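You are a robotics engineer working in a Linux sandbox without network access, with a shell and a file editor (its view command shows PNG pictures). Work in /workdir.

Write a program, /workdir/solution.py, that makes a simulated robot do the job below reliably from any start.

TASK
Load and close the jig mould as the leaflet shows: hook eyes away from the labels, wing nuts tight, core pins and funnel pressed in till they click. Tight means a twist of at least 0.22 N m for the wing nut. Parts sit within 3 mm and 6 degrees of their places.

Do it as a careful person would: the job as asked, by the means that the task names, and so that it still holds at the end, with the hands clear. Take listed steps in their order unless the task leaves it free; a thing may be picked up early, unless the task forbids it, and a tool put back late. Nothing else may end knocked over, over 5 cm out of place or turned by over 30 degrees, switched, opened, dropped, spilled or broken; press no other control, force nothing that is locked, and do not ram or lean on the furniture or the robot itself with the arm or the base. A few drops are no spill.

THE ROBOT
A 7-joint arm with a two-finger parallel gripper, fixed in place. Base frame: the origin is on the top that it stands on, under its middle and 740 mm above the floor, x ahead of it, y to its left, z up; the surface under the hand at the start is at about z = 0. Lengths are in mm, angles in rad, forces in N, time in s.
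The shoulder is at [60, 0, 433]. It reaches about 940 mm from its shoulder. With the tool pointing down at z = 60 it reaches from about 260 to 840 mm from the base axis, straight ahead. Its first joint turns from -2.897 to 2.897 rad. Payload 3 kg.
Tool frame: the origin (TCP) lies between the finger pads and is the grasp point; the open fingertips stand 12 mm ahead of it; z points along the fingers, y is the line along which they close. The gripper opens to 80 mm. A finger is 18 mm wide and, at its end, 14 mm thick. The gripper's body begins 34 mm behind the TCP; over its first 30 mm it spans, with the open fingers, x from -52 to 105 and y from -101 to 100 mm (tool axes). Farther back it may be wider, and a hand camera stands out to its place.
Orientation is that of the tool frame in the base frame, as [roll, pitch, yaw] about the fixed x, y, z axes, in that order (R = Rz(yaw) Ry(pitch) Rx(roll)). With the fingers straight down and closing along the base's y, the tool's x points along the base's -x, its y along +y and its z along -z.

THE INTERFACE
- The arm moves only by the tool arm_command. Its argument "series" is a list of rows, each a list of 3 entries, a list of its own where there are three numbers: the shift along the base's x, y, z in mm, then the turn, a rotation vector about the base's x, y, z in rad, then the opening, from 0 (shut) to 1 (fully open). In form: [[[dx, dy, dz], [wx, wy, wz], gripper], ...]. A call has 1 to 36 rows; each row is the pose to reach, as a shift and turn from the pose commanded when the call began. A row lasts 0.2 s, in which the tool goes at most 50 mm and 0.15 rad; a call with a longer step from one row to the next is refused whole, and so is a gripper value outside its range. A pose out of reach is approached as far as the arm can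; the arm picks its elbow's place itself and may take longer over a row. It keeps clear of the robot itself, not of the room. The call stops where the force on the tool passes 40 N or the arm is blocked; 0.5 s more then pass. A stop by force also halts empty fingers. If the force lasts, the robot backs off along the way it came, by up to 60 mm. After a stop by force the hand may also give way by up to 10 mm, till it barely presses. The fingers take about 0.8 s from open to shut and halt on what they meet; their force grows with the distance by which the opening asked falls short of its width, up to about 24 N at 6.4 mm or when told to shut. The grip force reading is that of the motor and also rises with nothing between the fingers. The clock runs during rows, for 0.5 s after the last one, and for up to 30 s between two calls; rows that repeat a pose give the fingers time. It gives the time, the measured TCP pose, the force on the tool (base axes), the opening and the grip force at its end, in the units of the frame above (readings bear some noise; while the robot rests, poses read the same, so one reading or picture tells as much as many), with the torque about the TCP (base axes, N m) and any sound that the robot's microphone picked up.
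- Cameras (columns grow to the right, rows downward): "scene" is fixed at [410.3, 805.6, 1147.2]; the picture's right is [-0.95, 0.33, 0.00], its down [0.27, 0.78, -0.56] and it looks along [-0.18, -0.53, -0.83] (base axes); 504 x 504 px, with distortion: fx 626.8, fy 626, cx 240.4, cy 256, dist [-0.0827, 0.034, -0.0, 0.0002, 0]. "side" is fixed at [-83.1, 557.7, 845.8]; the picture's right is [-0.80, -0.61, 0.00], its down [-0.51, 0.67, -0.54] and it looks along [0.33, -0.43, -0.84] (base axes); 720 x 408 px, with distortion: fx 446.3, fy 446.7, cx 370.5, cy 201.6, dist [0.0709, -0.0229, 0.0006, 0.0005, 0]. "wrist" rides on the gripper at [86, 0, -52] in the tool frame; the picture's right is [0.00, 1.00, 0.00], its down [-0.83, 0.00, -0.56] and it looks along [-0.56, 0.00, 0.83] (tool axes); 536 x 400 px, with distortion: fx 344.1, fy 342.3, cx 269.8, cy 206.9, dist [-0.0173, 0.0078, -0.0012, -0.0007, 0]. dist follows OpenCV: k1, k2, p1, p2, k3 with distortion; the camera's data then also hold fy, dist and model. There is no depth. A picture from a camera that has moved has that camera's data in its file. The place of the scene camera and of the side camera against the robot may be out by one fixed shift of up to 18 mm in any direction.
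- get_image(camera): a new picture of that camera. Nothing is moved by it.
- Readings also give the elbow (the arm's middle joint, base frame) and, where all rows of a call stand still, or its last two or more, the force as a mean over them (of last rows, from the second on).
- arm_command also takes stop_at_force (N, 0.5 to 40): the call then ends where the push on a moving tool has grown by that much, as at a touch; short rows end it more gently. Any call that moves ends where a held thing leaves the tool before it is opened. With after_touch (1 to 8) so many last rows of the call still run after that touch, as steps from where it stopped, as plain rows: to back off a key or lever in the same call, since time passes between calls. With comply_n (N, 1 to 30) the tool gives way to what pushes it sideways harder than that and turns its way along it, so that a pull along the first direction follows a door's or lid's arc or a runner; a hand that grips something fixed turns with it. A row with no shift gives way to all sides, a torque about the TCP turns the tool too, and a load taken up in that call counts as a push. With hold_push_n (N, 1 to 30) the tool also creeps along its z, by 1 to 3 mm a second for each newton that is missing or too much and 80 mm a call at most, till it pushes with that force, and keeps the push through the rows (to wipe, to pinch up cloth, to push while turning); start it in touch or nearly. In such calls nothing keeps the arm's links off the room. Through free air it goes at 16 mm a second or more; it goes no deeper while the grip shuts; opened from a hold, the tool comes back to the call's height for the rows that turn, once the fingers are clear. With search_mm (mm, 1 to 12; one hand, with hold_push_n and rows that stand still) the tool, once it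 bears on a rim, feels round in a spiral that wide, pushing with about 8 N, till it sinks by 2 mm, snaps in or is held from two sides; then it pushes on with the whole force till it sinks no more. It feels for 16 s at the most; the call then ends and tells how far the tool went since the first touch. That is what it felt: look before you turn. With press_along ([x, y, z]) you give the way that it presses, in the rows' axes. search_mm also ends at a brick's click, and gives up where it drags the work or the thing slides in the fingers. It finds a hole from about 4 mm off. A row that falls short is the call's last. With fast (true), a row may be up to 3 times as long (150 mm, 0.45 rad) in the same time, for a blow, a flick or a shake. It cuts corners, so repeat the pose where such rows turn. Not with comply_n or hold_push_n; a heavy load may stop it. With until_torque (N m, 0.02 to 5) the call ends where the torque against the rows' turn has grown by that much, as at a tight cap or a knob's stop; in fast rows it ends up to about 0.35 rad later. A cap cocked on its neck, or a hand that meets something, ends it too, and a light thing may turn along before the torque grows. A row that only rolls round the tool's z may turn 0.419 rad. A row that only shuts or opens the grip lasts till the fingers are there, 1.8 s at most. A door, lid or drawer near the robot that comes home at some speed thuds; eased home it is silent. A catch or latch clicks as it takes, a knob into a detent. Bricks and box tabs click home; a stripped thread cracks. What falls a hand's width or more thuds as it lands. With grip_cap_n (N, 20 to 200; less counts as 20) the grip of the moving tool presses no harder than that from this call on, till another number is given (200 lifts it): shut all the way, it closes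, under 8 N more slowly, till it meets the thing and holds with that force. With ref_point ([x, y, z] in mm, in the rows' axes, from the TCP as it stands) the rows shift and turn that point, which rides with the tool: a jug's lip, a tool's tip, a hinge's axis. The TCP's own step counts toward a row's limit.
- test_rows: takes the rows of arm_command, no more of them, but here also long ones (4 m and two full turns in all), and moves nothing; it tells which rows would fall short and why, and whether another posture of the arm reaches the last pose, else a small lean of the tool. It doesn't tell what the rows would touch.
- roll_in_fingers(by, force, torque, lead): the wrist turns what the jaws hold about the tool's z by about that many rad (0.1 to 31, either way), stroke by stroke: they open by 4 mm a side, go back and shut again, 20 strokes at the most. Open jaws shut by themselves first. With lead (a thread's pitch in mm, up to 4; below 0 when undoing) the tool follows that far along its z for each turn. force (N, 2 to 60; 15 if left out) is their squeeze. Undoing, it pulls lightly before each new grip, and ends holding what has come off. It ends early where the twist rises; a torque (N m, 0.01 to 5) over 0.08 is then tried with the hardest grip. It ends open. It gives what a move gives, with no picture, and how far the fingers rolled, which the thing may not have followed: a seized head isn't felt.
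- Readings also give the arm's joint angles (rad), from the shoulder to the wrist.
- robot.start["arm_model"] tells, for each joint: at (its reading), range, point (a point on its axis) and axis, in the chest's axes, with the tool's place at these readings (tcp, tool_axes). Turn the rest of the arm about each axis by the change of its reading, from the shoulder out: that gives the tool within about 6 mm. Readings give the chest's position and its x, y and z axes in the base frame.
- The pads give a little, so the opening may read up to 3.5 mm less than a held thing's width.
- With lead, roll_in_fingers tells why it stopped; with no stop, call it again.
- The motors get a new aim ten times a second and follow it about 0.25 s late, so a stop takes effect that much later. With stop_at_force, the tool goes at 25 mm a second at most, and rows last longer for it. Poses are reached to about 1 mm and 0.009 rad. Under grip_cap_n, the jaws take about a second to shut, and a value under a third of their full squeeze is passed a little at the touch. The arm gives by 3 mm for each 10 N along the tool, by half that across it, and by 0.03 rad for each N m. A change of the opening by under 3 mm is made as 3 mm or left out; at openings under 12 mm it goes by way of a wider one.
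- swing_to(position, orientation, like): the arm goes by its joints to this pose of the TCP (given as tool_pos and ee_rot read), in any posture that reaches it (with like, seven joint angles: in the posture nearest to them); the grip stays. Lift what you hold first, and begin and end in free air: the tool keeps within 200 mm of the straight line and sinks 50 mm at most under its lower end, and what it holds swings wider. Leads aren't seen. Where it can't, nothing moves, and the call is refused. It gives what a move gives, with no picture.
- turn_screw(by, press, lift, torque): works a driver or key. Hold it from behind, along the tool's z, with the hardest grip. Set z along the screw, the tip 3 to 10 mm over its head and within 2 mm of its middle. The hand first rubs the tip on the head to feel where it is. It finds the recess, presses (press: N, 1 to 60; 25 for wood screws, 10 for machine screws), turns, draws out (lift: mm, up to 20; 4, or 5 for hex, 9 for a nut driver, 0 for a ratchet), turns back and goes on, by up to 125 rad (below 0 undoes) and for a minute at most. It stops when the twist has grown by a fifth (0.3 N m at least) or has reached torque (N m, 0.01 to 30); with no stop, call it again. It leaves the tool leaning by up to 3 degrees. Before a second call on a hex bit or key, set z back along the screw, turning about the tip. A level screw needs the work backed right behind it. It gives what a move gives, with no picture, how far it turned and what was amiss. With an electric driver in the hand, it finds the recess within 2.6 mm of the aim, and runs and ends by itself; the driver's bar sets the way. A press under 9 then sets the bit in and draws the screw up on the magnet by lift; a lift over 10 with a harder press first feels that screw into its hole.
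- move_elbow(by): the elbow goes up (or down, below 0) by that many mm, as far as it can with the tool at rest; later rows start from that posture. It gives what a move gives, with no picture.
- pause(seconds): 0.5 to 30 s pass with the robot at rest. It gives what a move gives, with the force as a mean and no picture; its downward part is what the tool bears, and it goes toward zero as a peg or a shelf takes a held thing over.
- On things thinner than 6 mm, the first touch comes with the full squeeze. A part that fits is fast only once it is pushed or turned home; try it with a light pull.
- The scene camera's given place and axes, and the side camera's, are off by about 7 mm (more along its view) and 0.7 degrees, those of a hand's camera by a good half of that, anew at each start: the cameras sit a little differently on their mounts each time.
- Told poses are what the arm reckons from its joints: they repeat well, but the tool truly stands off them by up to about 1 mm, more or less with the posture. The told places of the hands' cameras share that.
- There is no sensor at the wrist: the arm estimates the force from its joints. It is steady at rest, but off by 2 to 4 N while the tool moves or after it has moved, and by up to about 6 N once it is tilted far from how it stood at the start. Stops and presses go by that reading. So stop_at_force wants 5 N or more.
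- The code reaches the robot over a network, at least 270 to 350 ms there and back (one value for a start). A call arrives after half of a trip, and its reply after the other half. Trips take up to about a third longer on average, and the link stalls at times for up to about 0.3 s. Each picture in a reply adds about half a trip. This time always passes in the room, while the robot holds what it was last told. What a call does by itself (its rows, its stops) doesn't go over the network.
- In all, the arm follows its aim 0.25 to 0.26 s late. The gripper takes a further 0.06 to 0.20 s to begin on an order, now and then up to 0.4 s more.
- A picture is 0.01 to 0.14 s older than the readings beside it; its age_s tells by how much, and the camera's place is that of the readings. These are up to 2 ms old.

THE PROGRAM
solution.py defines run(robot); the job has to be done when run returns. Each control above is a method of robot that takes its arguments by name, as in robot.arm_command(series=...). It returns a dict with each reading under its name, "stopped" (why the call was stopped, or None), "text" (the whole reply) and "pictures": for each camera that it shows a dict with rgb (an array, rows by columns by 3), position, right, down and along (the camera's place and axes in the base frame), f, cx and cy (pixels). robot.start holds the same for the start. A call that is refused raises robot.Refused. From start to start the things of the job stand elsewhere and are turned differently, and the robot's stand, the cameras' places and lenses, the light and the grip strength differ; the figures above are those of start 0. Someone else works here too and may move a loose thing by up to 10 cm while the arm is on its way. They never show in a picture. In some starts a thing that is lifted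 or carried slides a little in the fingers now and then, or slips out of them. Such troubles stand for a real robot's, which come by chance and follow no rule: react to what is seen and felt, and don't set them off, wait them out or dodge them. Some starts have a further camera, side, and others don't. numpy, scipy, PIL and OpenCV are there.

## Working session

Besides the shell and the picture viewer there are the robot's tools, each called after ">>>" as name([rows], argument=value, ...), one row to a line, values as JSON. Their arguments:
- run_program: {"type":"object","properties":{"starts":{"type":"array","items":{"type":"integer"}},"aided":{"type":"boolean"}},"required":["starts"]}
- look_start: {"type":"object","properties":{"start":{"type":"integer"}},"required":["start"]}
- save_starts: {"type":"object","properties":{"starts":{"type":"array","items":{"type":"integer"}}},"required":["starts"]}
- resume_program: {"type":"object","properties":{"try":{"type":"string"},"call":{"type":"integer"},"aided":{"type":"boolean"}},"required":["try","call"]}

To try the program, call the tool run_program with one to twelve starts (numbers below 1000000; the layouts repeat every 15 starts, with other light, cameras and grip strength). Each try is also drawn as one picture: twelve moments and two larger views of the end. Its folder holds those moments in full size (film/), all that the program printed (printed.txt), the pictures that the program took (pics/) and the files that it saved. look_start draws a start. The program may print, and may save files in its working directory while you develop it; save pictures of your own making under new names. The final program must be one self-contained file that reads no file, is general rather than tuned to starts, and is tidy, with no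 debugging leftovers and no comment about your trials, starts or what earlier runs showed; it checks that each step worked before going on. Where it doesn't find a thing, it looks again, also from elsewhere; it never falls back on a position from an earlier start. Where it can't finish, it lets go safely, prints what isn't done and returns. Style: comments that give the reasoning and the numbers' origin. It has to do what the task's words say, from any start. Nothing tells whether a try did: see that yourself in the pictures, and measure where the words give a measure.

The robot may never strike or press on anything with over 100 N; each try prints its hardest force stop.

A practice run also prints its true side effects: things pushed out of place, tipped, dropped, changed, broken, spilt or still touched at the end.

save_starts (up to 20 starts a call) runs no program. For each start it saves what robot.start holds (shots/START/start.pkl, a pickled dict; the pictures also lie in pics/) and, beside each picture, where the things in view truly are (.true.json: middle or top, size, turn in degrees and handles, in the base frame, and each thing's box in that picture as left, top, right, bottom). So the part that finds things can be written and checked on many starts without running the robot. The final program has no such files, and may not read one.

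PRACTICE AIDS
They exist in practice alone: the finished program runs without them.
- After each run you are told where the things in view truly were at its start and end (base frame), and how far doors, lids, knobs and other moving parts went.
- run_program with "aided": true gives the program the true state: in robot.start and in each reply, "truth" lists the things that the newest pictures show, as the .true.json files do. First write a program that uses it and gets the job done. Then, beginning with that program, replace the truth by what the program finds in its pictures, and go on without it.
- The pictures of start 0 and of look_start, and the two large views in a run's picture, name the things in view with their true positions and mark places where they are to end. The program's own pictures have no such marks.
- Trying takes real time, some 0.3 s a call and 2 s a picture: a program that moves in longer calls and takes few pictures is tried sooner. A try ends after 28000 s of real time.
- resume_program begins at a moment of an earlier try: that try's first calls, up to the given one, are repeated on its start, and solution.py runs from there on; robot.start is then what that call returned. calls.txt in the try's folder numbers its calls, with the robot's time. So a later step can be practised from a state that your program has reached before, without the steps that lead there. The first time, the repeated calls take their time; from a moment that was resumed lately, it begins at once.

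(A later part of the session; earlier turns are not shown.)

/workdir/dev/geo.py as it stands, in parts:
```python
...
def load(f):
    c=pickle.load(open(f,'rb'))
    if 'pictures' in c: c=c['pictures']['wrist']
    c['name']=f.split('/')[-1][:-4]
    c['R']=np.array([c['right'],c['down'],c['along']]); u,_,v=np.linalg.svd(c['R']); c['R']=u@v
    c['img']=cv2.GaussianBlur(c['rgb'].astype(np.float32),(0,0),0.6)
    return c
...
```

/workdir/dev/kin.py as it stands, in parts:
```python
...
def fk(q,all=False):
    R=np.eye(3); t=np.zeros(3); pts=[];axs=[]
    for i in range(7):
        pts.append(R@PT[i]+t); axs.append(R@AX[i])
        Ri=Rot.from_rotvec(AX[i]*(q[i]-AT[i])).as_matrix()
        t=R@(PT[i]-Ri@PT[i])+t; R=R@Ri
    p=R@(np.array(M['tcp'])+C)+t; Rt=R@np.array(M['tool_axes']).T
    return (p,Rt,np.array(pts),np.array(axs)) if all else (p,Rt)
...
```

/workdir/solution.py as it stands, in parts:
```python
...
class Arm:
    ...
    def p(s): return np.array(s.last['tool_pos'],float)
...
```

View /workdir/start0/pics/000_scene.png

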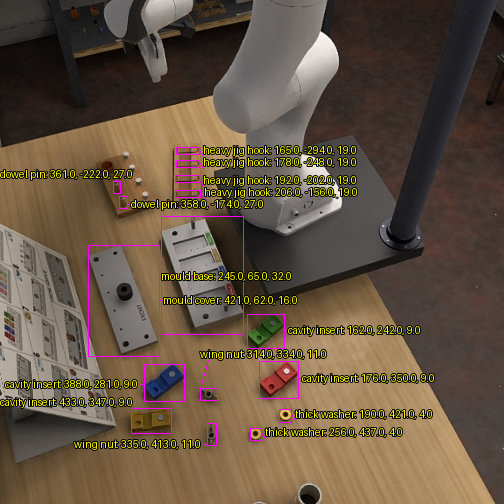

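```bash
cd /workdir; cat dev/mont.py; python3 dev/mont.py view/m_scene.png 5 0.75 n $(for i in $(seq 0 14); do echo shots/$i/pics/000_scene.png; done); ls runs/005*/ runs/006*/; python3 - <<'E'
import pickle
st=pickle.load(open('shots/0/start.pkl','rb'))
print(st.keys()); print(st['arm_model']); print({k:v for k,v in st['pictures']['wrist'].items() if k!='rgb'})
for i in range(15):
    st=pickle.load(open(f'shots/{i}/start.pkl','rb')); print(i,st['tool_pos'],st['ee_rot'],st['joint angles'],st['chest position'],list(st['pictures']))
E
```

```text
import cv2,sys,numpy as np
def mont(out,files,cols=2,scale=1.5,rot=False,label=True):
    ims=[]
    for f in files:
        im=cv2.imread(f)
        if rot: im=im[::-1,::-1]
        im=cv2.resize(im,None,fx=scale,fy=scale,interpolation=cv2.INTER_CUBIC)
        if label: cv2.putText(im,f.split('/')[-1],(5,15),0,0.5,(0,255,255),1)
        ims.append(im)
    h=max(i.shape[0] for i in ims); w=max(i.shape[1] for i in ims)
    ims=[np.pad(i,((0,h-i.shape[0]),(0,w-i.shape[1]),(0,0))) for i in ims]
    while len(ims)%cols: ims.append(np.zeros_like(ims[0]))
    cv2.imwrite(out,np.vstack([np.hstack(ims[i:i+cols]) for i in range(0,len(ims),cols)]))
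if __name__=='__main__':
    mont(sys.argv[1],sys.argv[5:],int(sys.argv[2]),float(sys.argv[3]),sys.argv[4]=='r')
runs/005_start0/:
b00.pkl
b00.png
b01.pkl
b01.png
b02.pkl
b02.png
b10.pkl
b10.png
b11.pkl
b11.png
b12.pkl
b12.png
b20.pkl
b20.png
b21.pkl
b21.png
b22.pkl
b22.png
b30.pkl
b30.png
b31.pkl
b31.png
b32.pkl
b32.png
blk0.pkl
blk0.png
blk1.pkl
blk1.png
blk2.pkl
blk2.png
blk3.pkl
blk3.png
blk4.pkl
blk4.png
blk5.pkl
blk5.png
calls.txt
cv0.pkl
cv0.png
cv1.pkl
cv1.png
cv2.pkl
cv2.png
cv3.pkl
cv3.png
film
film.png
hk0.pkl
hk0.png
hk1.pkl
hk1.png
hk2.pkl
hk2.png
in0.pkl
in0.png
in1.pkl
in1.png
in2.pkl
in2.png
in3.pkl
in3.png
in4.pkl
in4.png
nt0.pkl
nt0.png
nt1.pkl
nt1.png
nt2.pkl
nt2.png
nt3.pkl
nt3.png
nt4.pkl
nt4.png
pics
pl0.pkl
pl0.png
pl1.pkl
pl1.png
pl2.pkl
pl2.png
printed.txt
solution.py
ws0.pkl
ws0.png
ws1.pkl
ws1.png
ws2.pkl
ws2.png

runs/006_start0/:
calls.txt
f0.pkl
f0.png
f1.pkl
f1.png
f2.pkl
f2.png
f3.pkl
f3.png
f4.pkl
f4.png
f5.pkl
f5.png
f6.pkl
f6.png
f7.pkl
f7.png
film
film.png
h0.pkl
h0.png
h1.pkl
h1.png
h2.pkl
h2.png
h3.pkl
h3.png
pics
printed.txt
solution.py
dict_keys(['stopped', 'text', 'time_s', 'tool_pos', 'ee_rot', 'force', 'torque', 'width', 'gripper_force', 'joint angles', 'elbow', 'chest position', 'chest axes', 'pictures', 'arm_model'])
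{'at': [-1.15942, -0.10507, -0.00017, 2.75081, -0.00122, 0.49655, -1.15995], 'range': [[-2.86234, 2.86234], [-1.72788, 1.72788], [-2.86234, 2.86234], [0.10472, 3.03687], [-2.86234, 2.86234], [-0.57596, 3.12414], [-3.64774, 2.07694]], 'point': [[60.0, 0.0, 0.0], [60.0, 0.0, 0.0], [46.7, 30.4, 314.3], [79.5, -44.8, 322.9], [181.6, -278.8, 24.5], [181.6, -278.8, 24.5], [216.8, -359.4, -82.6]], 'axis': [[0.0, 0.0, 1.0], [0.9166, 0.3998, 0.0], [-0.0419, 0.0962, 0.9945], [0.9166, 0.3997, 0.0], [0.1902, -0.4362, -0.8795], [0.9162, 0.4008, -0.0006], [-0.0008, 0.0002, -1.0]], 'slides': [False, False, False, False, False, False, False], 'tcp': [216.7, -359.4, -182.6], 'tool_axes': [[-1.0, -0.0015, 0.0008], [-0.0015, 1.0, 0.0002], [-0.0008, 0.0002, -1.0]]}
{'position': array([ 130.5, -360.2,  302.5]), 'right': array([-0.0021,  1.    ,  0.    ]), 'down': array([0.8282, 0.0017, 0.5605]), 'along': array([ 0.5605,  0.0012, -0.8282]), 'f': 344.1, 'cx': 269.8, 'cy': 206.9, 'fy': 342.3, 'dist': array([-0.0173,  0.0078, -0.0012, -0.0007,  0.    ]), 'model': 'radial', 'age_s': 0.12}
0 [216.7, -359.4, 250.5] [3.141, 0.0, -3.14] [-1.159, -0.105, 0.0, 2.751, -0.002, 0.496, -1.161] [-0.2, 0.1, 433.0] ['scene', 'wrist', 'side']
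1 [369.6, -303.5, 270.3] [3.141, 0.0, 3.141] [-0.768, -0.052, -0.007, 2.613, -0.002, 0.581, -0.775] [0.0, 0.1, 433.0] ['scene', 'wrist', 'side']
2 [181.9, -376.1, 321.0] [3.142, 0.0, -3.14] [-1.253, -0.286, -0.003, 2.698, -0.002, 0.728, -1.257] [0.0, -0.1, 433.1] ['scene', 'wrist', 'side']
3 [168.1, -385.7, 345.9] [3.141, 0.0, 3.141] [-1.29, -0.321, -0.007, 2.656, -0.003, 0.806, -1.295] [-0.3, -0.1, 432.8] ['scene', 'wrist', 'side']
4 [500.5, 93.1, 244.7] [-3.141, 0.0, 3.141] [0.208, 0.056, 0.0, 2.566, 0.0, 0.52, 0.208] [-0.1, 0.1, 433.0] ['scene', 'wrist', 'side']
5 [465.3, -138.0, 342.6] [-3.141, 0.0, 3.142] [0.154, -0.26, -0.487, 2.574, -0.168, 0.805, -0.204] [-0.0, -0.1, 433.1] ['scene', 'wrist', 'side']
6 [456.8, -163.4, 269.8] [-3.141, 0.0, -3.141] [-0.38, -0.063, -0.009, 2.627, -0.002, 0.578, -0.391] [0.3, -0.1, 433.1] ['scene', 'wrist', 'side']
7 [6.2, -398.0, 285.3] [-3.141, 0.0, 3.141] [-1.691, -0.178, -0.016, 2.707, -0.003, 0.614, -1.702] [0.1, -0.1, 433.1] ['scene', 'wrist', 'side']
8 [483.7, -41.6, 273.2] [3.142, 0.0, -3.14] [0.74, -0.12, -0.859, 2.634, -0.162, 0.592, 0.017] [0.1, -0.0, 433.0] ['scene', 'wrist', 'side']
9 [479.4, -75.1, 308.7] [-3.141, 0.002, 3.14] [0.281, -0.185, -0.469, 2.613, -0.129, 0.698, -0.08] [0.1, -0.0, 433.0] ['scene', 'wrist', 'side']
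10 [500.6, 250.4, 276.4] [3.142, 0.0, -3.141] [0.518, 0.117, 0.0, 2.367, 0.0, 0.656, 0.517] [-0.1, -0.1, 433.0] ['scene', 'wrist', 'side']
11 [372.4, -270.8, 249.6] [-3.141, 0.0, -3.141] [-0.71, -0.049, -0.003, 2.683, 0.0, 0.508, -0.714] [0.1, 0.0, 433.0] ['scene', 'wrist', 'side']
12 [466.1, 124.1, 267.6] [3.141, 0.0, 3.14] [0.25, -0.068, 0.049, 2.642, 0.007, 0.567, 0.293] [-0.1, 0.1, 433.2] ['scene', 'wrist', 'side']
13 [478.5, -79.0, 250.7] [-3.142, 0.0, 3.141] [-0.164, -0.019, -0.023, 2.644, 0.0, 0.517, -0.187] [0.1, -0.0, 433.1] ['scene', 'wrist', 'side']
14 [504.9, -7.3, 343.8] [-3.141, 0.0, 3.141] [-0.033, -0.182, 0.016, 2.522, 0.005, 0.803, -0.021] [-0.0, 0.1, 433.0] ['scene', 'wrist', 'side']
```

View /workdir/view/m_scene.png

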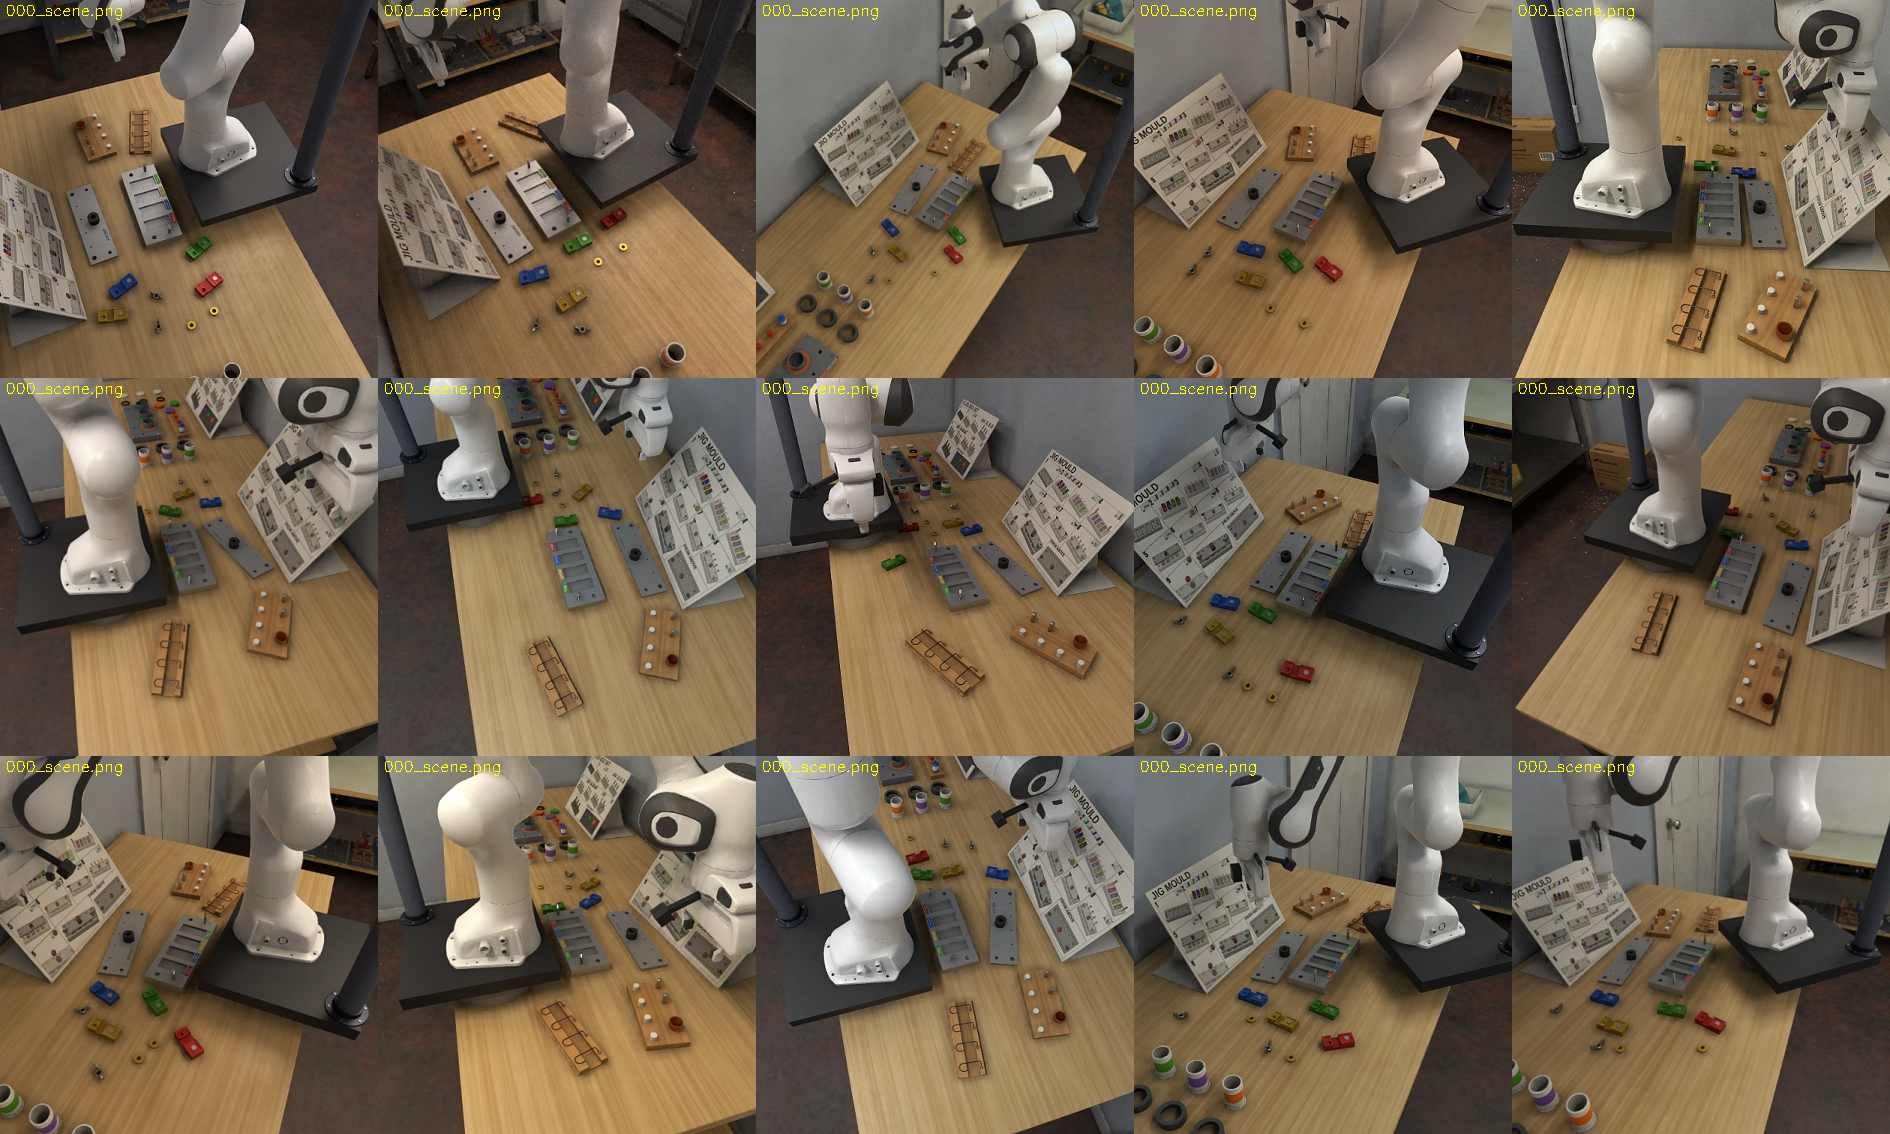

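```bash
cd /workdir; python3 dev/mont.py view/m_w.png 4 0.9 r runs/005*/{b00,b11,blk0,blk2,cv0,hk0,hk1,in0,in2,nt0,nt2,ws0}.png; python3 - <<'E'
import pickle,glob,numpy as np
for n in 'b00,b11,blk0,blk2,cv0,hk0,hk1,in0,in2,nt0,nt2,ws0'.split(','):
    c=pickle.load(open(f'runs/005_start0/{n}.pkl','rb'))
    if 'pictures' in c: c=c['pictures']['wrist']
    print(n,c['position'],c['along'])
E
```

```text
b00 [376.3 -31.8 172.1] [-0.5611  0.0025 -0.8277]
b11 [336.9  64.  136.9] [-0.5628  0.001  -0.8266]
blk0 [ 317.4 -221.   213.8] [ 9.630e-02 -8.000e-04 -9.953e-01]
blk2 [ 276.3 -296.2  200.6] [ 0.2996  0.3788 -0.8757]
cv0 [421.6 -27.6 225. ] [-0.0028  0.3838 -0.9234]
hk0 [ 249.  -321.9  161.3] [-0.3756  0.4206 -0.8258]
hk1 [ 183.  -295.   163.6] [ 0.0149  0.2912 -0.9565]
in0 [386.  298.1 159.1] [ 9.97e-02 -6.00e-04 -9.95e-01]
in2 [399.6 204.  150.3] [ 0.0025  0.5656 -0.8247]
nt0 [409.4 374.1 134.1] [-0.5621  0.0029 -0.8271]
nt2 [320.2 362.5 150. ] [ 0.032   0.0892 -0.9955]
ws0 [182.7 399.5 142.4] [ 0.1942  0.0024 -0.981 ]
```

View /workdir/view/m_w.png

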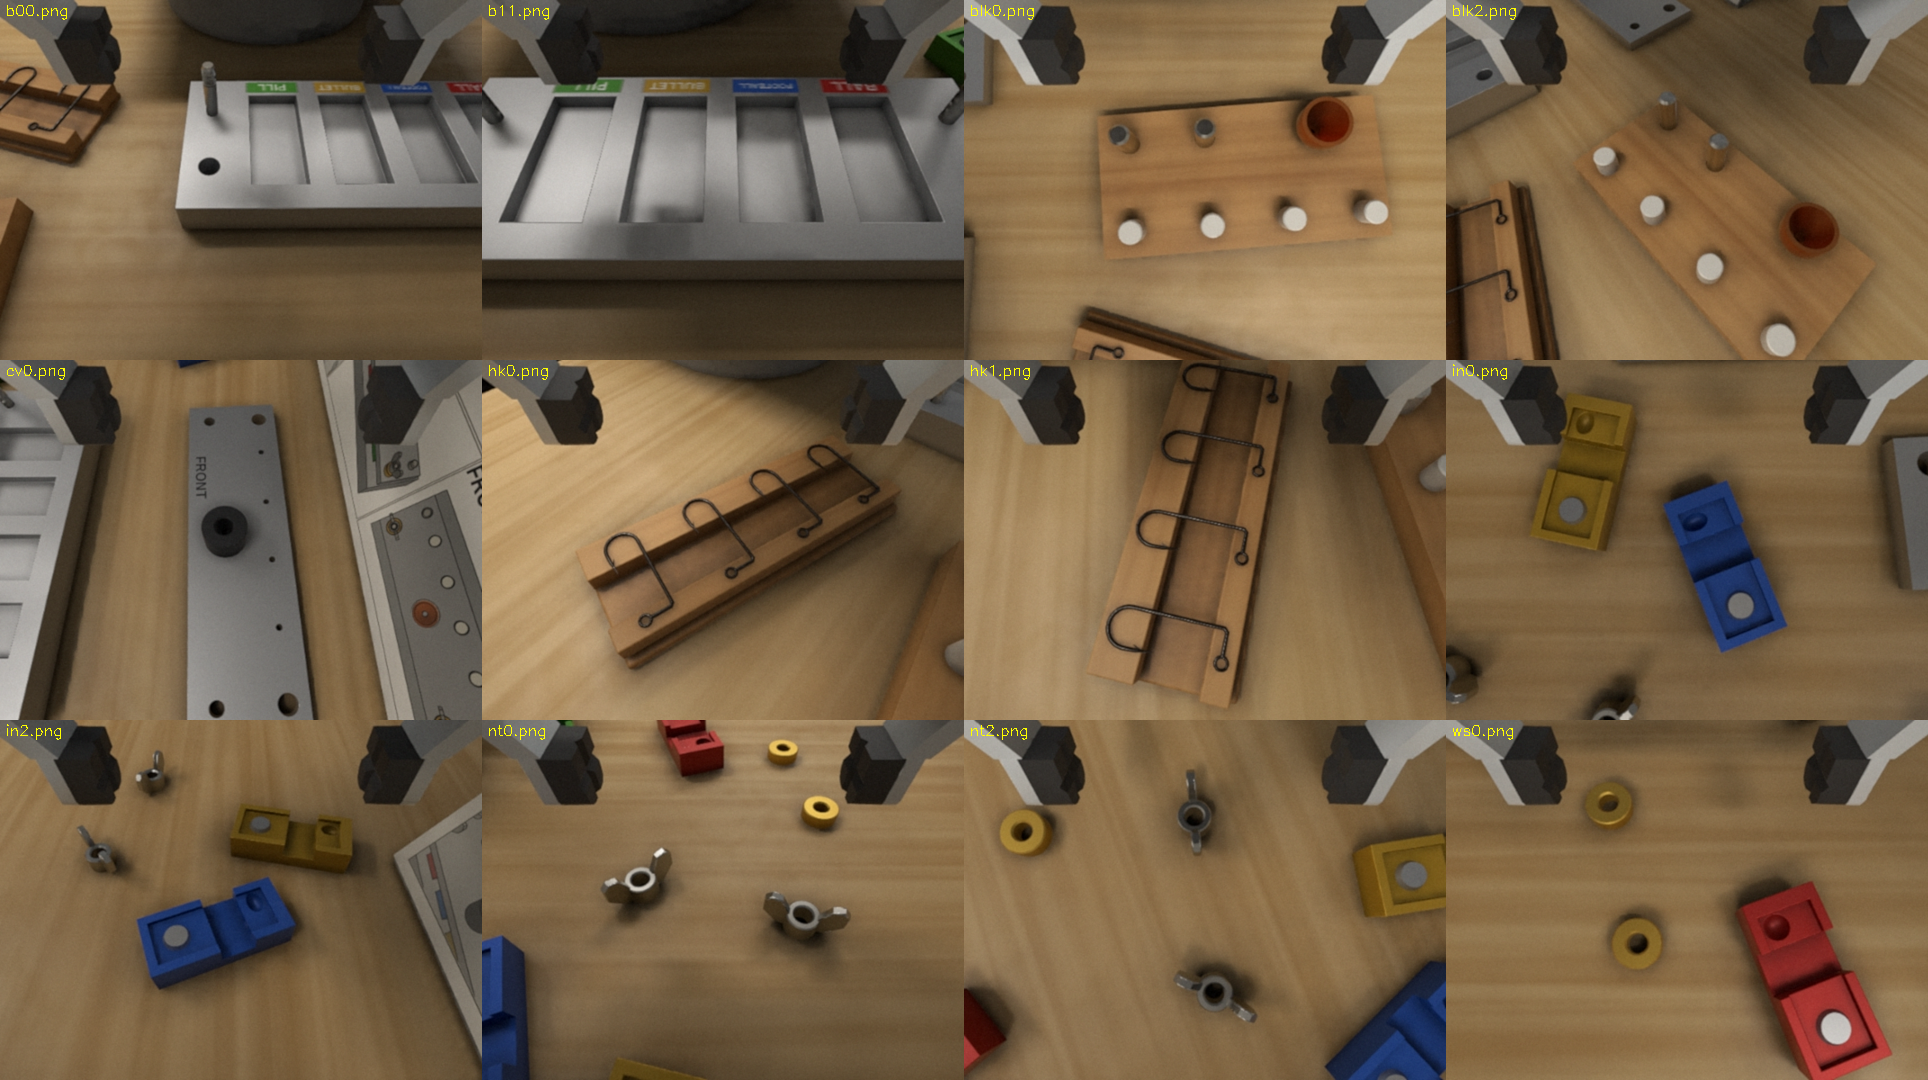

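```bash
cd /workdir; python3 - <<'E'
import pickle,glob,os,numpy as np,sys
sys.path.insert(0,'dev')
from kin import fk
from scipy.spatial.transform import Rotation as Rot
np.set_printoptions(precision=2,suppress=True,linewidth=170)
for d in ['007','012','013','021','025']:
    fs=sorted(glob.glob(f'runs/{d}*/*.pkl'),key=os.path.getmtime)
    for f in fs[::max(1,len(fs)//8)]:
        c=pickle.load(open(f,'rb'))
        if 'q' not in c: continue
        R=Rot.from_euler('xyz',c['ee_rot']).as_matrix()
        print(f[5:8],f.split('/')[-1][:-4].ljust(7),np.round(c['tool_pos']),round(np.degrees(np.arctan2(-R[0,1],R[1,1]))),np.array(c['q']),fk(c['q'],True)[2][3].round())
E
head -c 1500 runs/025*/calls.txt; tail -3 runs/025*/calls.txt; grep -h -i -A3 "short" runs/*/printed.txt | cut -c1-400 | head -30
```

```text
007 i1a     [375. 276.  50.] -159 [-0.21  0.85  0.67  2.37 -1.49  0.48 -1.76] [344.  -7. 593.]
007 i1b     [376. 275.  22.] -159 [-0.16  0.92  0.61  2.32 -1.56  0.47 -1.71] [356.  -0. 570.]
007 i1c     [375. 275.  70.] -159 [-0.23  0.78  0.7   2.41 -1.42  0.48 -1.81] [333.  -9. 612.]
007 i1d     [231.  88.  53.] -180 [-0.63  0.7   0.53  2.83 -2.3   0.45 -0.99] [ 293. -117.  629.]
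007 i1e     [231.  89.  43.] -180 [-0.62  0.74  0.51  2.81 -2.33  0.48 -0.98] [ 300. -122.  617.]
007 i1f     [231.  89.  43.] -180 [-0.62  0.74  0.51  2.81 -2.33  0.48 -0.98] [ 300. -122.  617.]
007 i1g     [231.  89.  91.] -180 [-0.63  0.5   0.58  2.91 -2.19  0.33 -1.03] [257. -88. 678.]
007 i2a     [420. 350.  50.] 168 [-0.07  0.94  0.7   2.15 -1.29  0.58 -1.31] [356.  32. 568.]
007 i2b     [419. 350.  22.] 168 [-0.04  1.01  0.66  2.1  -1.36  0.56 -1.27] [364.  37. 545.]
007 i2c     [420. 350.  70.] 168 [-0.11  0.9   0.74  2.18 -1.26  0.59 -1.33] [350.  25. 581.]
007 i2d     [231.  40.  53.] 180 [-0.7   0.65  0.41  2.83 -2.44  0.39 -1.03] [ 273. -136.  639.]
007 i2e     [231.  41.  44.] 180 [-0.69  0.69  0.41  2.81 -2.46  0.41 -1.02] [ 280. -141.  629.]
007 i2f     [232.  40.  45.] -180 [-0.69  0.68  0.41  2.81 -2.45  0.41 -1.02] [ 279. -140.  631.]
007 i2g     [231.  41.  91.] -180 [-0.67  0.46  0.43  2.91 -2.33  0.26 -1.07] [ 243. -102.  684.]
012 h0e     [251. 145.  59.] -180 [-0.65  0.79  0.73  2.79 -2.07  0.57 -1.1 ] [ 306. -120.  611.]
012 h0g     [252. 145.  90.] 180 [-0.69  0.64  0.8   2.85 -1.95  0.48 -1.15] [ 279. -104.  652.]
012 h1f     [251.  98.  46.] 180 [-0.76  0.79  0.62  2.8  -2.2   0.54 -1.15] [ 290. -152.  608.]
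012 h2e     [251.  49.  60.] 180 [-0.86  0.67  0.55  2.84 -2.27  0.44 -1.23] [ 256. -162.  638.]
012 h2g     [250.  49.  90.] 180 [-0.86  0.51  0.59  2.9  -2.18  0.34 -1.27] [ 234. -132.  675.]
012 h3f     [250.   1.  48.] 180 [-0.93  0.67  0.43  2.8  -2.39  0.39 -1.3 ] [ 240. -184.  634.]
012 hooksA  [281.   0.  95.] 180 [-0.81  0.44  0.39  2.83 -2.11  0.19 -1.48] [ 222. -125.  687.]
012 d0a     [ 359. -175.   90.] -180 [-0.92  0.46  0.14  2.66 -1.2   0.07 -2.73] [ 199. -163.  679.]
012 d0c     [ 358. -174.  115.] -180 [-1.03  0.37  0.27  2.73 -1.04  0.11 -2.89] [ 175. -150.  699.]
012 d0e     [270. -48.  62.] 180 [-0.94  0.58  0.32  2.75 -2.31  0.24 -1.48] [ 221. -177.  655.]
013 d1b     [ 362. -223.   44.] -180 [-0.82  0.65 -0.04  2.51 -1.2  -0.03 -2.8 ] [ 232. -189.  636.]
013 d1c     [ 362. -222.  115.] -180 [-1.16  0.4   0.32  2.67 -0.92  0.15 -3.1 ] [ 162. -168.  694.]
013 d1d     [269. 177.  68.] -180 [-0.22  0.62  0.52  2.7  -1.95  0.31 -0.97] [304. -13. 650.]
013 d1e     [269. 178.  62.] -180 [-0.22  0.64  0.52  2.69 -1.97  0.32 -0.95] [309. -15. 643.]
013 d1f     [269. 178.  51.] -180 [-0.22  0.69  0.51  2.66 -2.02  0.35 -0.92] [320. -17. 630.]
013 d1g     [270. 177. 110.] -180 [-0.21  0.41  0.53  2.81 -1.67  0.21 -1.18] [255.   1. 695.]
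013 c0      [411.  59. 110.] -177 [-0.53  0.43  0.44  2.67 -1.18  0.2  -2.14] [251. -71. 688.]
013 c1      [411.  60.  25.] -177 [-0.36  0.74  0.25  2.44 -1.69  0.17 -1.68] [322. -77. 612.]
013 c2      [411.  60. 111.] -177 [-0.51  0.43  0.43  2.68 -1.18  0.19 -2.14] [251. -68. 689.]
013 c3      [235.  64.  96.] -180 [-0.56  0.43  0.44  2.9  -2.26  0.23 -1.03] [247. -76. 689.]
013 c4      [235.  64.  76.] -180 [-0.57  0.54  0.44  2.86 -2.32  0.3  -0.98] [269. -92. 666.]
021 n0a     [224. -48.  76.] -160 [-0.87  0.5   0.24  2.84 -2.57  0.21 -1.57] [ 216. -157.  673.]
021 n0b     [225. -47.  68.] 140 [-1.3   0.59  0.47  2.88 -2.38  0.38 -0.93] [ 159. -218.  655.]
021 n0c     [299. -48. 109.] 180 [-0.8   0.36  0.23  2.82 -1.91  0.08 -1.81] [ 203. -121.  700.]
021 n1a     [225. 178.  75.] -90 [-0.33  0.64  0.66  2.8  -2.02  0.41 -2.43] [304. -30. 648.]
021 n1b     [224. 179.  69.] 129 [-0.69  0.89  0.86  2.83 -2.03  0.72 -0.16] [ 315. -131.  589.]
021 n1c     [300. 178. 109.] -141 [ 0.05  0.38  0.27  2.77 -1.49  0.1  -2.03] [249.  32. 698.]
025 p0b     [ 303. -179.   31.] -180 [-0.75  0.71 -0.06  2.4  -2.43 -0.04 -1.51] [ 253. -187.  619.]
025 p0e     [269. 141.  58.] -180 [-0.11  0.6   0.33  2.69 -2.12  0.22 -0.84] [304.  -0. 650.]
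025 p1c     [ 307. -227.  110.] -180 [-0.45  0.56 -0.44  2.38 -2.4  -0.33 -1.54] [ 252. -132.  662.]
025 p1g     [268.  92. 110.] -180 [-0.17  0.34  0.21  2.85 -2.    0.08 -1.11] [241. -14. 704.]
025 p2d     [271.  45.  74.] -180 [-0.43  0.51  0.27  2.77 -2.3   0.18 -1.02] [273. -72. 670.]
025 p3b     [ 314. -323.   33.] -180 [-0.67  0.88 -0.37  2.03 -2.31 -0.38 -1.71] [ 269. -206.  576.]
025 p3e     [269.  -3.  62.] 180 [-0.64  0.56  0.27  2.75 -2.4   0.21 -1.15] [ 262. -124.  657.]
025 fb      [ 370. -296.   36.] -180 [-0.43  0.93 -0.49  1.99 -2.17 -0.47 -1.66] [ 313. -160.  563.]
025 fe      [238.  64.  83.] -180 [-0.28  0.47  0.25  2.83 -2.43  0.18 -0.75] [271. -39. 679.]
1 1.7 s arm_command
2 5.2 s arm_command
3 8.6 s arm_command
4 10.9 s arm_command
5 12.9 s arm_command
6 14.2 s arm_command
7 14.5 s get_image
8 16.7 s arm_command
9 18.1 s arm_command
10 18.5 s get_image
11 19.9 s arm_command
12 20.2 s get_image
13 22.6 s arm_command
14 23.6 s arm_command
15 24.7 s arm_command
16 25.0 s get_image
17 27.1 s arm_command
18 27.4 s get_image
19 29.5 s arm_command
20 29.8 s get_image
21 31.5 s arm_command
22 31.9 s get_image
23 34.7 s arm_command
24 35.9 s arm_command
25 36.2 s get_image
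26 38.4 s arm_command
27 39.8 s arm_command
28 40.1 s get_image
29 41.7 s arm_command
30 42.0 s get_image
31 45.0 s arm_command
32 46.0 s arm_command
33 47.0 s arm_command
34 47.4 s get_image
35 49.5 s arm_command
36 49.8 s get_image
37 51.2 s arm_command
38 51.5 s get_image
39 52.9 s arm_command
40 54.4 s arm_command
41 55.4 s arm_command
42 56.4 s arm_command
43 57.5 s arm_command
44 58.5 s arm_command
45 59.5 s arm_command
46 60.6 s arm_command
47 61.6 s arm_command
48 62.7 s arm_command
49 63.7 s arm_command
50 64.8 s arm_command
51 65.8 s arm_command
52 66.8 s arm_command
53 67.9 s arm_command
54 69.1 s arm_command
55 70.1 s arm_command
56 71.2 s arm_command
57 72.2 s arm_command
58 73.2 s arm_command
59 74.3 s arm_command
60 75.3 s arm_command
61 76.4 s arm_command
62 77.4 s arm_command
63 78.5 s arm_command
64 79.5 s arm_command
65 80.5 s arm_command
66 81.6 s arm_command
67 83.2 s arm_command
68 84.3 s arm_command
69 84.6 s get_image
70 86.3 s arm_command
840 1264.3 s arm_command
841 1265.6 s arm_command
842 1265.9 s get_image
test [248, 65, 30] [-0.   -0.   -1.57] {'stopped': None, 'text': 'would fall short: row 1 (row 1: joint 3, 7 at its end (1 is at the shoulder); short by 27.0 mm and 0.855 rad; no clear posture reaches the last pose from here; it does with the tool turned by [-0.192, 0.192, 0.0] rad about the base axes)', 'would fall short': 'row 1 (row 1: joint 3, 7 at its end (1 is at the shoulder); short by 27.0
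test [248, 65, 60] [-0.   -0.   -1.57] {'stopped': None, 'text': 'would fall short: row 1 (row 1: joint 3, 7 at its end (1 is at the shoulder); short by 11.0 mm and 0.908 rad; another posture of the arm reaches the last pose)', 'would fall short': 'row 1 (row 1: joint 3, 7 at its end (1 is at the shoulder); short by 11.0 mm and 0.908 rad; another posture of the arm reaches the last pose)'}
test [248, 65, 70] [-0.   -0.   -1.57] {'stopped': None, 'text': 'would fall short: row 1 (row 1: joint 3, 7 at its end (1 is at the shoulder); short by 5.0 mm and 0.908 rad; another posture of the arm reaches the last pose)', 'would fall short': 'row 1 (row 1: joint 3, 7 at its end (1 is at the shoulder); short by 5.0 mm and 0.908 rad; another posture of the arm reaches the last pose)'}
test [248, 65, 30] [ 0.   -0.    1.57] {'stopped': None, 'text': "would fall short: row 1 (row 1: the arm would meet the robot's body; short by 10.0 mm and 0.297 rad; no clear posture reaches the last pose from here; it does with the tool turned by [0.0, 0.262, 0.0] rad about the base axes)", 'would fall short': "row 1 (row 1: the arm would meet the robot's body; short by 10.0 mm and 0.297 rad; no
test [248, 65, 200] [ 0. -0.  0.] {'stopped': None, 'text': 'would fall short: row 1 (row 1: joint 3, 4, 7 at its end (1 is at the shoulder); short by 56.0 mm and 0.0 rad; another posture of the arm reaches the last pose)', 'would fall short': 'row 1 (row 1: joint 3, 4, 7 at its end (1 is at the shoulder); short by 56.0 mm and 0.0 rad; another posture of the arm reaches the last pose)'}
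test [200, 65, 40] [ 0. -0.  0.] {'stopped': None, 'text': 'every row is in reach', 'every row is in reach': ''}
test [230, -50, 40] [ 0. -0.  0.] {'stopped': None, 'text': 'every row is in reach', 'every row is in reach': ''}
test [230, 180, 40] [ 0. -0.  0.] {'stopped': None, 'text': 'every row is in reach', 'every row is in reach': ''}
--
SHORT [269.8 -47.6  94.5] e [ 0.1  0.3 -5.5] [-2.  4. -1.] F [-0.2, -0.9, -1.1] w 20.1 0.1   
time_s: 259.4
tool_pos: [269.8, -47.6, 94.5]
ee_rot: [3.14, 0.004, -0.002]
--
    if not s.last['stopped'] and np.linalg.norm(s.p-s.cp)>4 and not kw: s.log('SHORT'); print(s.last['text']); raise RuntimeError('short')
                                                                                                               ^^^^^^^^^^^^^^^^^^^^^^^^^^^
RuntimeError: short
--
SHORT [226.7 -53.1  74.3] e [ 1.6  -4.62  0.1 ] [  1.  -7. -10.] F [0.1, -0.8, 0.7] w 49.8 0.2   
time_s: 479.8
tool_pos: [226.7, -53.1, 74.3]
ee_rot: [3.14, -0.007, 0.34]
--
    if not s.last['stopped'] and np.linalg.norm(s.p-s.cp)>4 and not kw: s.log('SHORT'); print(s.last['text']); raise RuntimeError('short')
                                                                                                               ^^^^^^^^^^^^^^^^^^^^^^^^^^^
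RuntimeError: short
--
SHORT [226.4 -54.8  68.3] e [ 1.3  -6.32 -0.7 ] [-11.   3.   2.] F [-2.6, -15.7, 0.3] w 11.4 24.2   
time_s: 940.5
tool_pos: [226.4, -54.8, 68.3]
```

```bash
cd /workdir; grep -h " e \[" runs/02[0-5]*/printed.txt runs/013*/printed.txt | grep -v -i "stroke" | cut -c1-150 | awk 'NR%4==0' | head -50; python3 - <<'E'
import json,glob
for i in range(15):
    T={}
    for f in glob.glob(f'/workdir/shots/{i}/pics/*.true.json'):
        for t in json.load(open(f))['things']: T[(t['name'],tuple(t['centre'][:2]))]=t
    s={}
    for (n,c),t in T.items(): s.setdefault(n.split()[-1],[]).append((int(c[0]),int(c[1]),int(t['yaw'])))
    print(i,' '.join(f"{k}:{','.join('(%d %d %d)'%v for v in V)}" for k,V in s.items() if k not in('pin',)))
E
```

```text
ins [237.6  40.5  48.8] e [ 0.42 -0.01 -0.5 ] [-0. -5. -5.] F [0.7, -4.1, 27.4] w 11.4 0.0   ['mean force: [0.53, -4.13, 26.03]', 'torque: [0.14, -0.2
mv [248.9   2.   48. ] e [-0.74  0.2   3.  ] [-4. -0.  4.] F [-0.5, -2.4, 0.2] w 0.8 24.1 stopped in row 4: F changed by as much as was asked; the com
still [268.5 -48.4  66. ] e [-0.6   0.12 -0.2 ] [-2. -0.  4.] F [-2.1, -2.0, 30.9] w 0.0 16.8   ['mean force: [-2.13, -1.81, 28.05]', 'torque: [-0.09,
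still [269.1 178.3  66. ] e [-0.2   0.82 -0.2 ] [ 4. -4. -2.] F [-0.1, -2.8, 31.3] w 0.0 18.9   ['mean force: [-0.08, -2.44, 28.0]', 'torque: [-0.09, 
grip [189.7 421.8  14.7] e [-0.3  0.8  0.2] [-1.  0.  0.] F [0.2, 0.2, 1.7] w 0.0 19.2   
grip [136.1 450.8  15.2] e [-0.9  0.8  0.7] [-0. -0. -2.] F [-0.1, 0.2, 0.8] w 20.9 23.5   
nin [224.5 -47.9  75.8] e [-0.6   0.58  5.8 ] [-1. -1. -3.] F [-1.1, -0.6, -2.5] w 15.2 23.7 stopped in row 6: F changed by as much as was asked; the 
nin [224.9 178.3  75.2] e [-0.4   0.78  5.2 ] [ 2. -2.  0.] F [-0.9, 0.0, 3.1] w 15.2 24.2 stopped in row 5: F changed by as much as was asked; the co
pin in [269.  140.9  63.8] e [ 0.2 -0.4  8.8] [-7.  5.  0.] F [-1.1, 0.2, 0.1] w 12.9 23.7 stopped in row 9: F changed by as much as was asked; the co
pin in [269.1  93.   68.4] e [ 0.3  0.5 13.4] [-6.  5.  0.] F [-0.8, 0.7, 1.9] w 12.9 24.2 stopped in row 7: F changed by as much as was asked; the co
pin in [270.8  45.1  65.4] e [ 0.5 -0.2 10.4] [-7.  0.  0.] F [-1.1, -0.3, 1.2] w 12.5 24.4 stopped in row 9: F changed by as much as was asked; the c
pin in [267.2  -1.2  71.7] e [ 0.4 -0.5 16.7] [-7.  2.  0.] F [-0.9, -0.2, 1.0] w 12.5 24.5 stopped in row 4: F changed by as much as was asked; the c
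fin [238.3  62.7  94.9] e [ 2.7 -1.6 14.9] [-6. -2. -0.] F [-0.2, -0.9, 2.0] w 29.6 24.2 stopped in row 6: F changed by as much as was asked; the com 
dup [ 361.  -222.7   74.8] e [-0.75 -0.61 -0.2 ] [ 2. -2.  3.] F [-1.2, -0.5, -1.4] w 11.0 23.7   
cdown [410.9  60.2  24.8] e [-0.08 -0.67 -0.2 ] [-4.  2. -2.] F [0.9, -0.9, -1.0] w 56.2 0.0   
cover over [235.4  63.6  96.3] e [ 0.2  -0.91  0.3 ] [-4.  2.  1.] F [-1.6, 1.2, -4.6] w 31.9 23.7   
0 base:(245 65 -90) insert:(176 350 -70),(388 281 -69),(433 347 -102),(162 242 -67) hook:(206 -156 -107),(192 -202 -107),(178 -248 -107),(165 -294 -107) cover:(421 62 -87) washer:(190 421 -96),(256 437 -118) nut:(314 334 -49),(335 413 -106)
1 base:(245 65 -90) insert:(105 227 -86),(376 261 -106),(328 361 -87),(234 242 -93) hook:(102 -178 -60),(126 -220 -60),(150 -262 -60),(174 -303 -60) cover:(388 69 -86) washer:(217 313 -116),(136 312 -93) nut:(345 434 -39),(431 371 -137)
2 base:(290 -56 -135) insert:(312 174 -152),(516 19 -152),(503 131 -144),(281 100 -157) hook:(205 -223 -135),(171 -257 -135),(137 -291 -135),(103 -325 -135) cover:(399 -150 -127) washer:(391 232 -106),(550 234 -167) nut:(593 106 -77),(609 221 -131)
3 base:(290 -56 -135) insert:(310 167 -152),(493 44 -124),(511 135 -124),(398 111 -158) hook:(76 -175 -117),(54 -218 -117),(32 -261 -117),(10 -303 -117) cover:(454 -157 -134) washer:(413 287 -149),(480 225 -124) nut:(611 18 -127),(656 62 -135)
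4 base:(245 65 -90) insert:(100 276 -113),(315 228 -92),(259 352 -104),(204 260 -90) hook:(224 -165 -104),(212 -212 -104),(201 -258 -104),(190 -305 -104) cover:(358 60 -88) washer:(104 431 -87),(381 349 -110) nut:(290 476 -38),(470 388 -144)
5 base:(245 65 -90) insert:(89 290 -120),(389 286 -95),(311 353 -77),(245 277 -118) hook:(154 -166 -110),(137 -211 -110),(121 -256 -110),(105 -302 -110) cover:(405 74 -72) washer:(139 352 -81),(172 302 -120) nut:(321 432 -95),(411 417 -107)
6 base:(245 -335 -90) insert:(185 -48 -91),(415 -170 -117),(358 -60 -56),(269 -163 -95) hook:(91 -550 -78),(101 -597 -78),(111 -644 -78),(121 -691 -78) cover:(439 -348 -90) washer:(280 -92 -57),(216 30 -123) nut:(298 53 -93),(272 -39 -155)
7 base:(245 -335 -90) insert:(182 -32 -95),(391 -113 -81),(345 -49 -84),(92 -219 -69) hook:(93 -539 -64),(114 -582 -64),(135 -625 -64),(157 -668 -64) cover:(415 -333 -80) washer:(263 -92 -66),(258 -6 -88) nut:(233 77 -47),(392 68 -155)
8 base:(245 65 -90) insert:(158 345 -82),(423 246 -79),(381 331 -105),(314 233 -96) hook:(189 -125 -82),(195 -172 -82),(202 -220 -82),(209 -267 -82) cover:(360 35 -88) washer:(181 422 -89),(244 422 -86) nut:(297 416 -109),(492 347 -121)
9 base:(245 -35 -90) insert:(135 249 -80),(391 157 -72),(349 228 -114),(187 127 -89) hook:(83 -195 -82),(90 -242 -82),(97 -290 -82),(103 -337 -82) cover:(407 -48 -94) washer:(211 258 -76),(283 290 -89) nut:(241 375 -42),(420 344 -85)
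10 base:(245 65 -90) insert:(127 317 -124),(369 272 -104),(314 361 -93),(245 246 -126) hook:(226 -147 -102),(216 -194 -102),(206 -241 -102),(195 -288 -102) cover:(413 84 -76) washer:(212 393 -79),(197 347 -73) nut:(272 456 -33),(390 336 -139)
11 base:(245 65 -90) hook:(117 -166 -76),(129 -212 -76),(141 -259 -76),(153 -305 -76) insert:(350 245 -60),(386 347 -59),(225 241 -91) cover:(411 37 -90) washer:(219 383 -87),(312 358 -119) nut:(337 435 -35),(443 447 -132)
12 base:(245 65 -90) insert:(229 354 -84),(462 222 -119),(323 268 -86),(225 280 -112) hook:(206 -180 -98),(199 -227 -98),(193 -275 -98),(187 -322 -98) cover:(409 36 -110) washer:(153 383 -61),(230 453 -99) nut:(421 356 -91),(337 387 -88)
13 base:(290 -56 -135) insert:(375 249 -97),(524 28 -137),(476 141 -141),(366 133 -141) hook:(114 -208 -145),(74 -235 -145),(35 -263 -145),(-4 -290 -145) cover:(400 -134 -128) washer:(492 258 -166),(547 104 -140) nut:(534 215 -127),(710 40 165)
14 base:(290 -56 -135) insert:(314 190 -145),(544 5 -131),(542 115 -133),(388 113 -125) hook:(134 -251 -124),(107 -291 -124),(80 -330 -124),(53 -370 -124) cover:(443 -161 -127) washer:(361 254 -103),(538 188 -121) nut:(670 6 -153),(584 166 -160)
```

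```bash
cd /workdir; mkdir -p src; cat > dev/tour.py <<'E'
import numpy as np, cv2, pickle, time
from scipy.spatial.transform import Rotation
np.set_printoptions(precision=2,suppress=True,linewidth=170)
AXIS=np.array([60.,0.]); pi=np.pi
def pose(x=0.,y=0.,z=0.,yaw=0.):
    c,s=np.cos(yaw),np.sin(yaw); return np.array([[c,-s,0,x],[s,c,0,y],[0,0,1,z],[0,0,0,1.]])
def turned(v):
    T=np.eye(4); T[:3,:3]=Rotation.from_rotvec(v).as_matrix(); return T
DOWN=np.diag([-1.,1,-1,1])
def hand(x,y,z,yaw,lean=0.): return pose(x,y,z,yaw)@DOWN@turned([0,lean,0])
def rotvec(A,B): return Rotation.from_matrix(B[:3,:3]@A[:3,:3].T).as_rotvec()
class Arm:
    def __init__(s,robot): s.r=robot; s.last=robot.start; s.aim=s.at; s.g=1.
    @property
    def at(s):
        T=np.eye(4); T[:3,:3]=Rotation.from_euler('xyz',s.last['ee_rot']).as_matrix(); T[:3,3]=s.last['tool_pos']; return T
    @property
    def yaw(s):
        q=s.last['joint angles']; g=q[0]+q[2]-q[4]-q[6]; y=np.arctan2(-s.aim[0,1],s.aim[1,1]); return g+(y-g+pi)%(2*pi)-pi
    def go(s,*path,step=45,hold=0,**kw):
        P=[];A=s.aim
        for B in path:
            w=rotvec(A,B); n=int(np.ceil(max(np.linalg.norm(B[:3,3]-A[:3,3])/step,np.linalg.norm(w)/.13,1)))
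            for k in range(1,n+1):
                T=turned(w*k/n)@A; T[:3,3]=A[:3,3]+(B[:3,3]-A[:3,3])*k/n; P.append(T)
            A=B
        P+=P[-1:]*hold
        for i in range(0,len(P),22):
            C=P[i:i+22]
            s.last=s.r.arm_command(series=[[(T[:3,3]-s.aim[:3,3]).tolist(),rotvec(s.aim,T).tolist(),s.g] for T in C],**kw); s.aim=C[-1]
            if s.last['stopped'] or np.linalg.norm(s.at[:3,3]-s.aim[:3,3])>5 or np.linalg.norm(rotvec(s.at,s.aim))>.05:
                print('SHORT',s.aim[:3,3],s.last['text'][:900]); s.aim=s.at; raise RuntimeError
    def polar(s,p,yaw,lean=0.,lean0=0.):
        a=s.aim[:3,3]; y0=s.yaw; f=lambda p:np.array([np.hypot(*(p[:2]-AXIS)),np.arctan2(p[1],p[0]-60),p[2]])
        A=f(a);B=f(np.array(p,float)); n=int(max(abs(A[1]-B[1])/.12,abs(yaw-y0)/.12,1))+1; out=[]
        for t in np.arange(1,n+1)/n:
            r,az,z=A+(B-A)*t; out.append(hand(60+r*np.cos(az),r*np.sin(az),z,y0+(yaw-y0)*t,lean0+(lean-lean0)*t))
        s.go(*out)
    def shot(s,name):
        r=s.r.get_image(camera='wrist'); c=r['pictures']['wrist']
        c.update(tool_pos=s.last['tool_pos'],ee_rot=s.last['ee_rot'],q=s.last['joint angles'],width=s.last['width'],truth=r.get('truth'))
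        pickle.dump(c,open(name+'.pkl','wb')); return r.get('truth') or []
    def err(s): return np.r_[s.at[:3,3]-s.aim[:3,3],1000*rotvec(s.aim,s.at)]
LEAN=0.595
def run(robot):
    a=Arm(robot); T=a.aim.copy(); T[2,3]=350; a.go(T)
    az0=np.arctan2(T[1,3],T[0,3]-60); azs=np.radians([-90,-55,-20,15,50]); l0=0; tr=list(robot.start['truth'])
    for k in (range(5) if az0<-.35 else range(4,-1,-1)):
        az=azs[k]; a.polar([60+440*np.cos(az),440*np.sin(az),340],az,LEAN,l0); l0=LEAN; tr+=a.shot(f't{k}')
    b=[t for t in tr if t['name']=='mould base'][0]; B=pose(*b['centre'][:2],0,np.radians(b['yaw']))
    for k,(x,y) in enumerate([(-290,-60),(-290,120),(0,190),(280,100),(280,-60)][::1 if az0<-.35 else -1]):
        c=(B@[x,y,0,1])[:2]; az=np.arctan2(c[1],c[0]-60); r=max(np.hypot(*(c-AXIS)),300)+42
        a.polar([60+r*np.cos(az),r*np.sin(az),310],az,LEAN,LEAN); a.shot(f'z{k}')
    c=B[:2,3]; az=np.arctan2(c[1],c[0]-60); r=np.hypot(*(c-AXIS)); yaw=np.radians(b['yaw'])+(1.5*pi if r<300 else .5*pi)
    a.polar([60+330*np.cos(az),330*np.sin(az),290],az,0,LEAN); a.polar([60+320*np.cos(az),320*np.sin(az),150],az)
    a.polar(a.aim[:3,3],yaw); sg=1 if r<300 else -1
    for k,(x,y,z,dy,w) in enumerate([(0,40,150,0,80),(-80,20,110,0,80),(80,20,110,0,80),(0,0,90,0,80),(0,50*sg,100,0,40),(0,50*sg,100,0,8),(-70,40,130,.7,80),(70,40,130,-.7,80)]):
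        a.g=w/80; a.go(hand(*(B@[x,y,z,1])[:3],yaw+dy),hold=5 if k in(4,5,6) else 0); a.shot(f'b{k}')
    print(a.last['joint angles'],a.last['time_s'])
    if EXP:
        a.go(hand(*(B@[0,0,110,1])[:3],yaw)); print('0',a.err())
        def d(dx=0,dy=0,dz=0,dw=0,**kw):
            T=pose(yaw=dw)@a.aim; T[:3,3]=a.aim[:3,3]+[dx,dy,dz]; p=a.at; a.go(T,**kw); print((dx,dy,dz,dw),kw or '','moved',a.at[:3,3]-p[:3,3],np.round(1000*rotvec(p,a.at)),'err',a.err())
        d(hold=5)
        for x in (.3,.3,.3,.6,-.6,1,-1.2): d(x)
        for y in (.3,.3,-.6,1.2): d(0,y)
        for k in range(3): d(dz=-3,step=1.5)
        for x,y in((.3,0),(0,.3),(-.5,.5)): d(x,y,-3,step=1.5)
        for w in (.003,.003,.006,-.01): d(dw=w)
        for w in (.003,.003,-.006): d(0,0,2,w)
        for k in range(3): d(dz=10); d(dz=-10,step=2)
EXP=True
E
cp dev/tour.py solution.py
```

```text
(no output)
```

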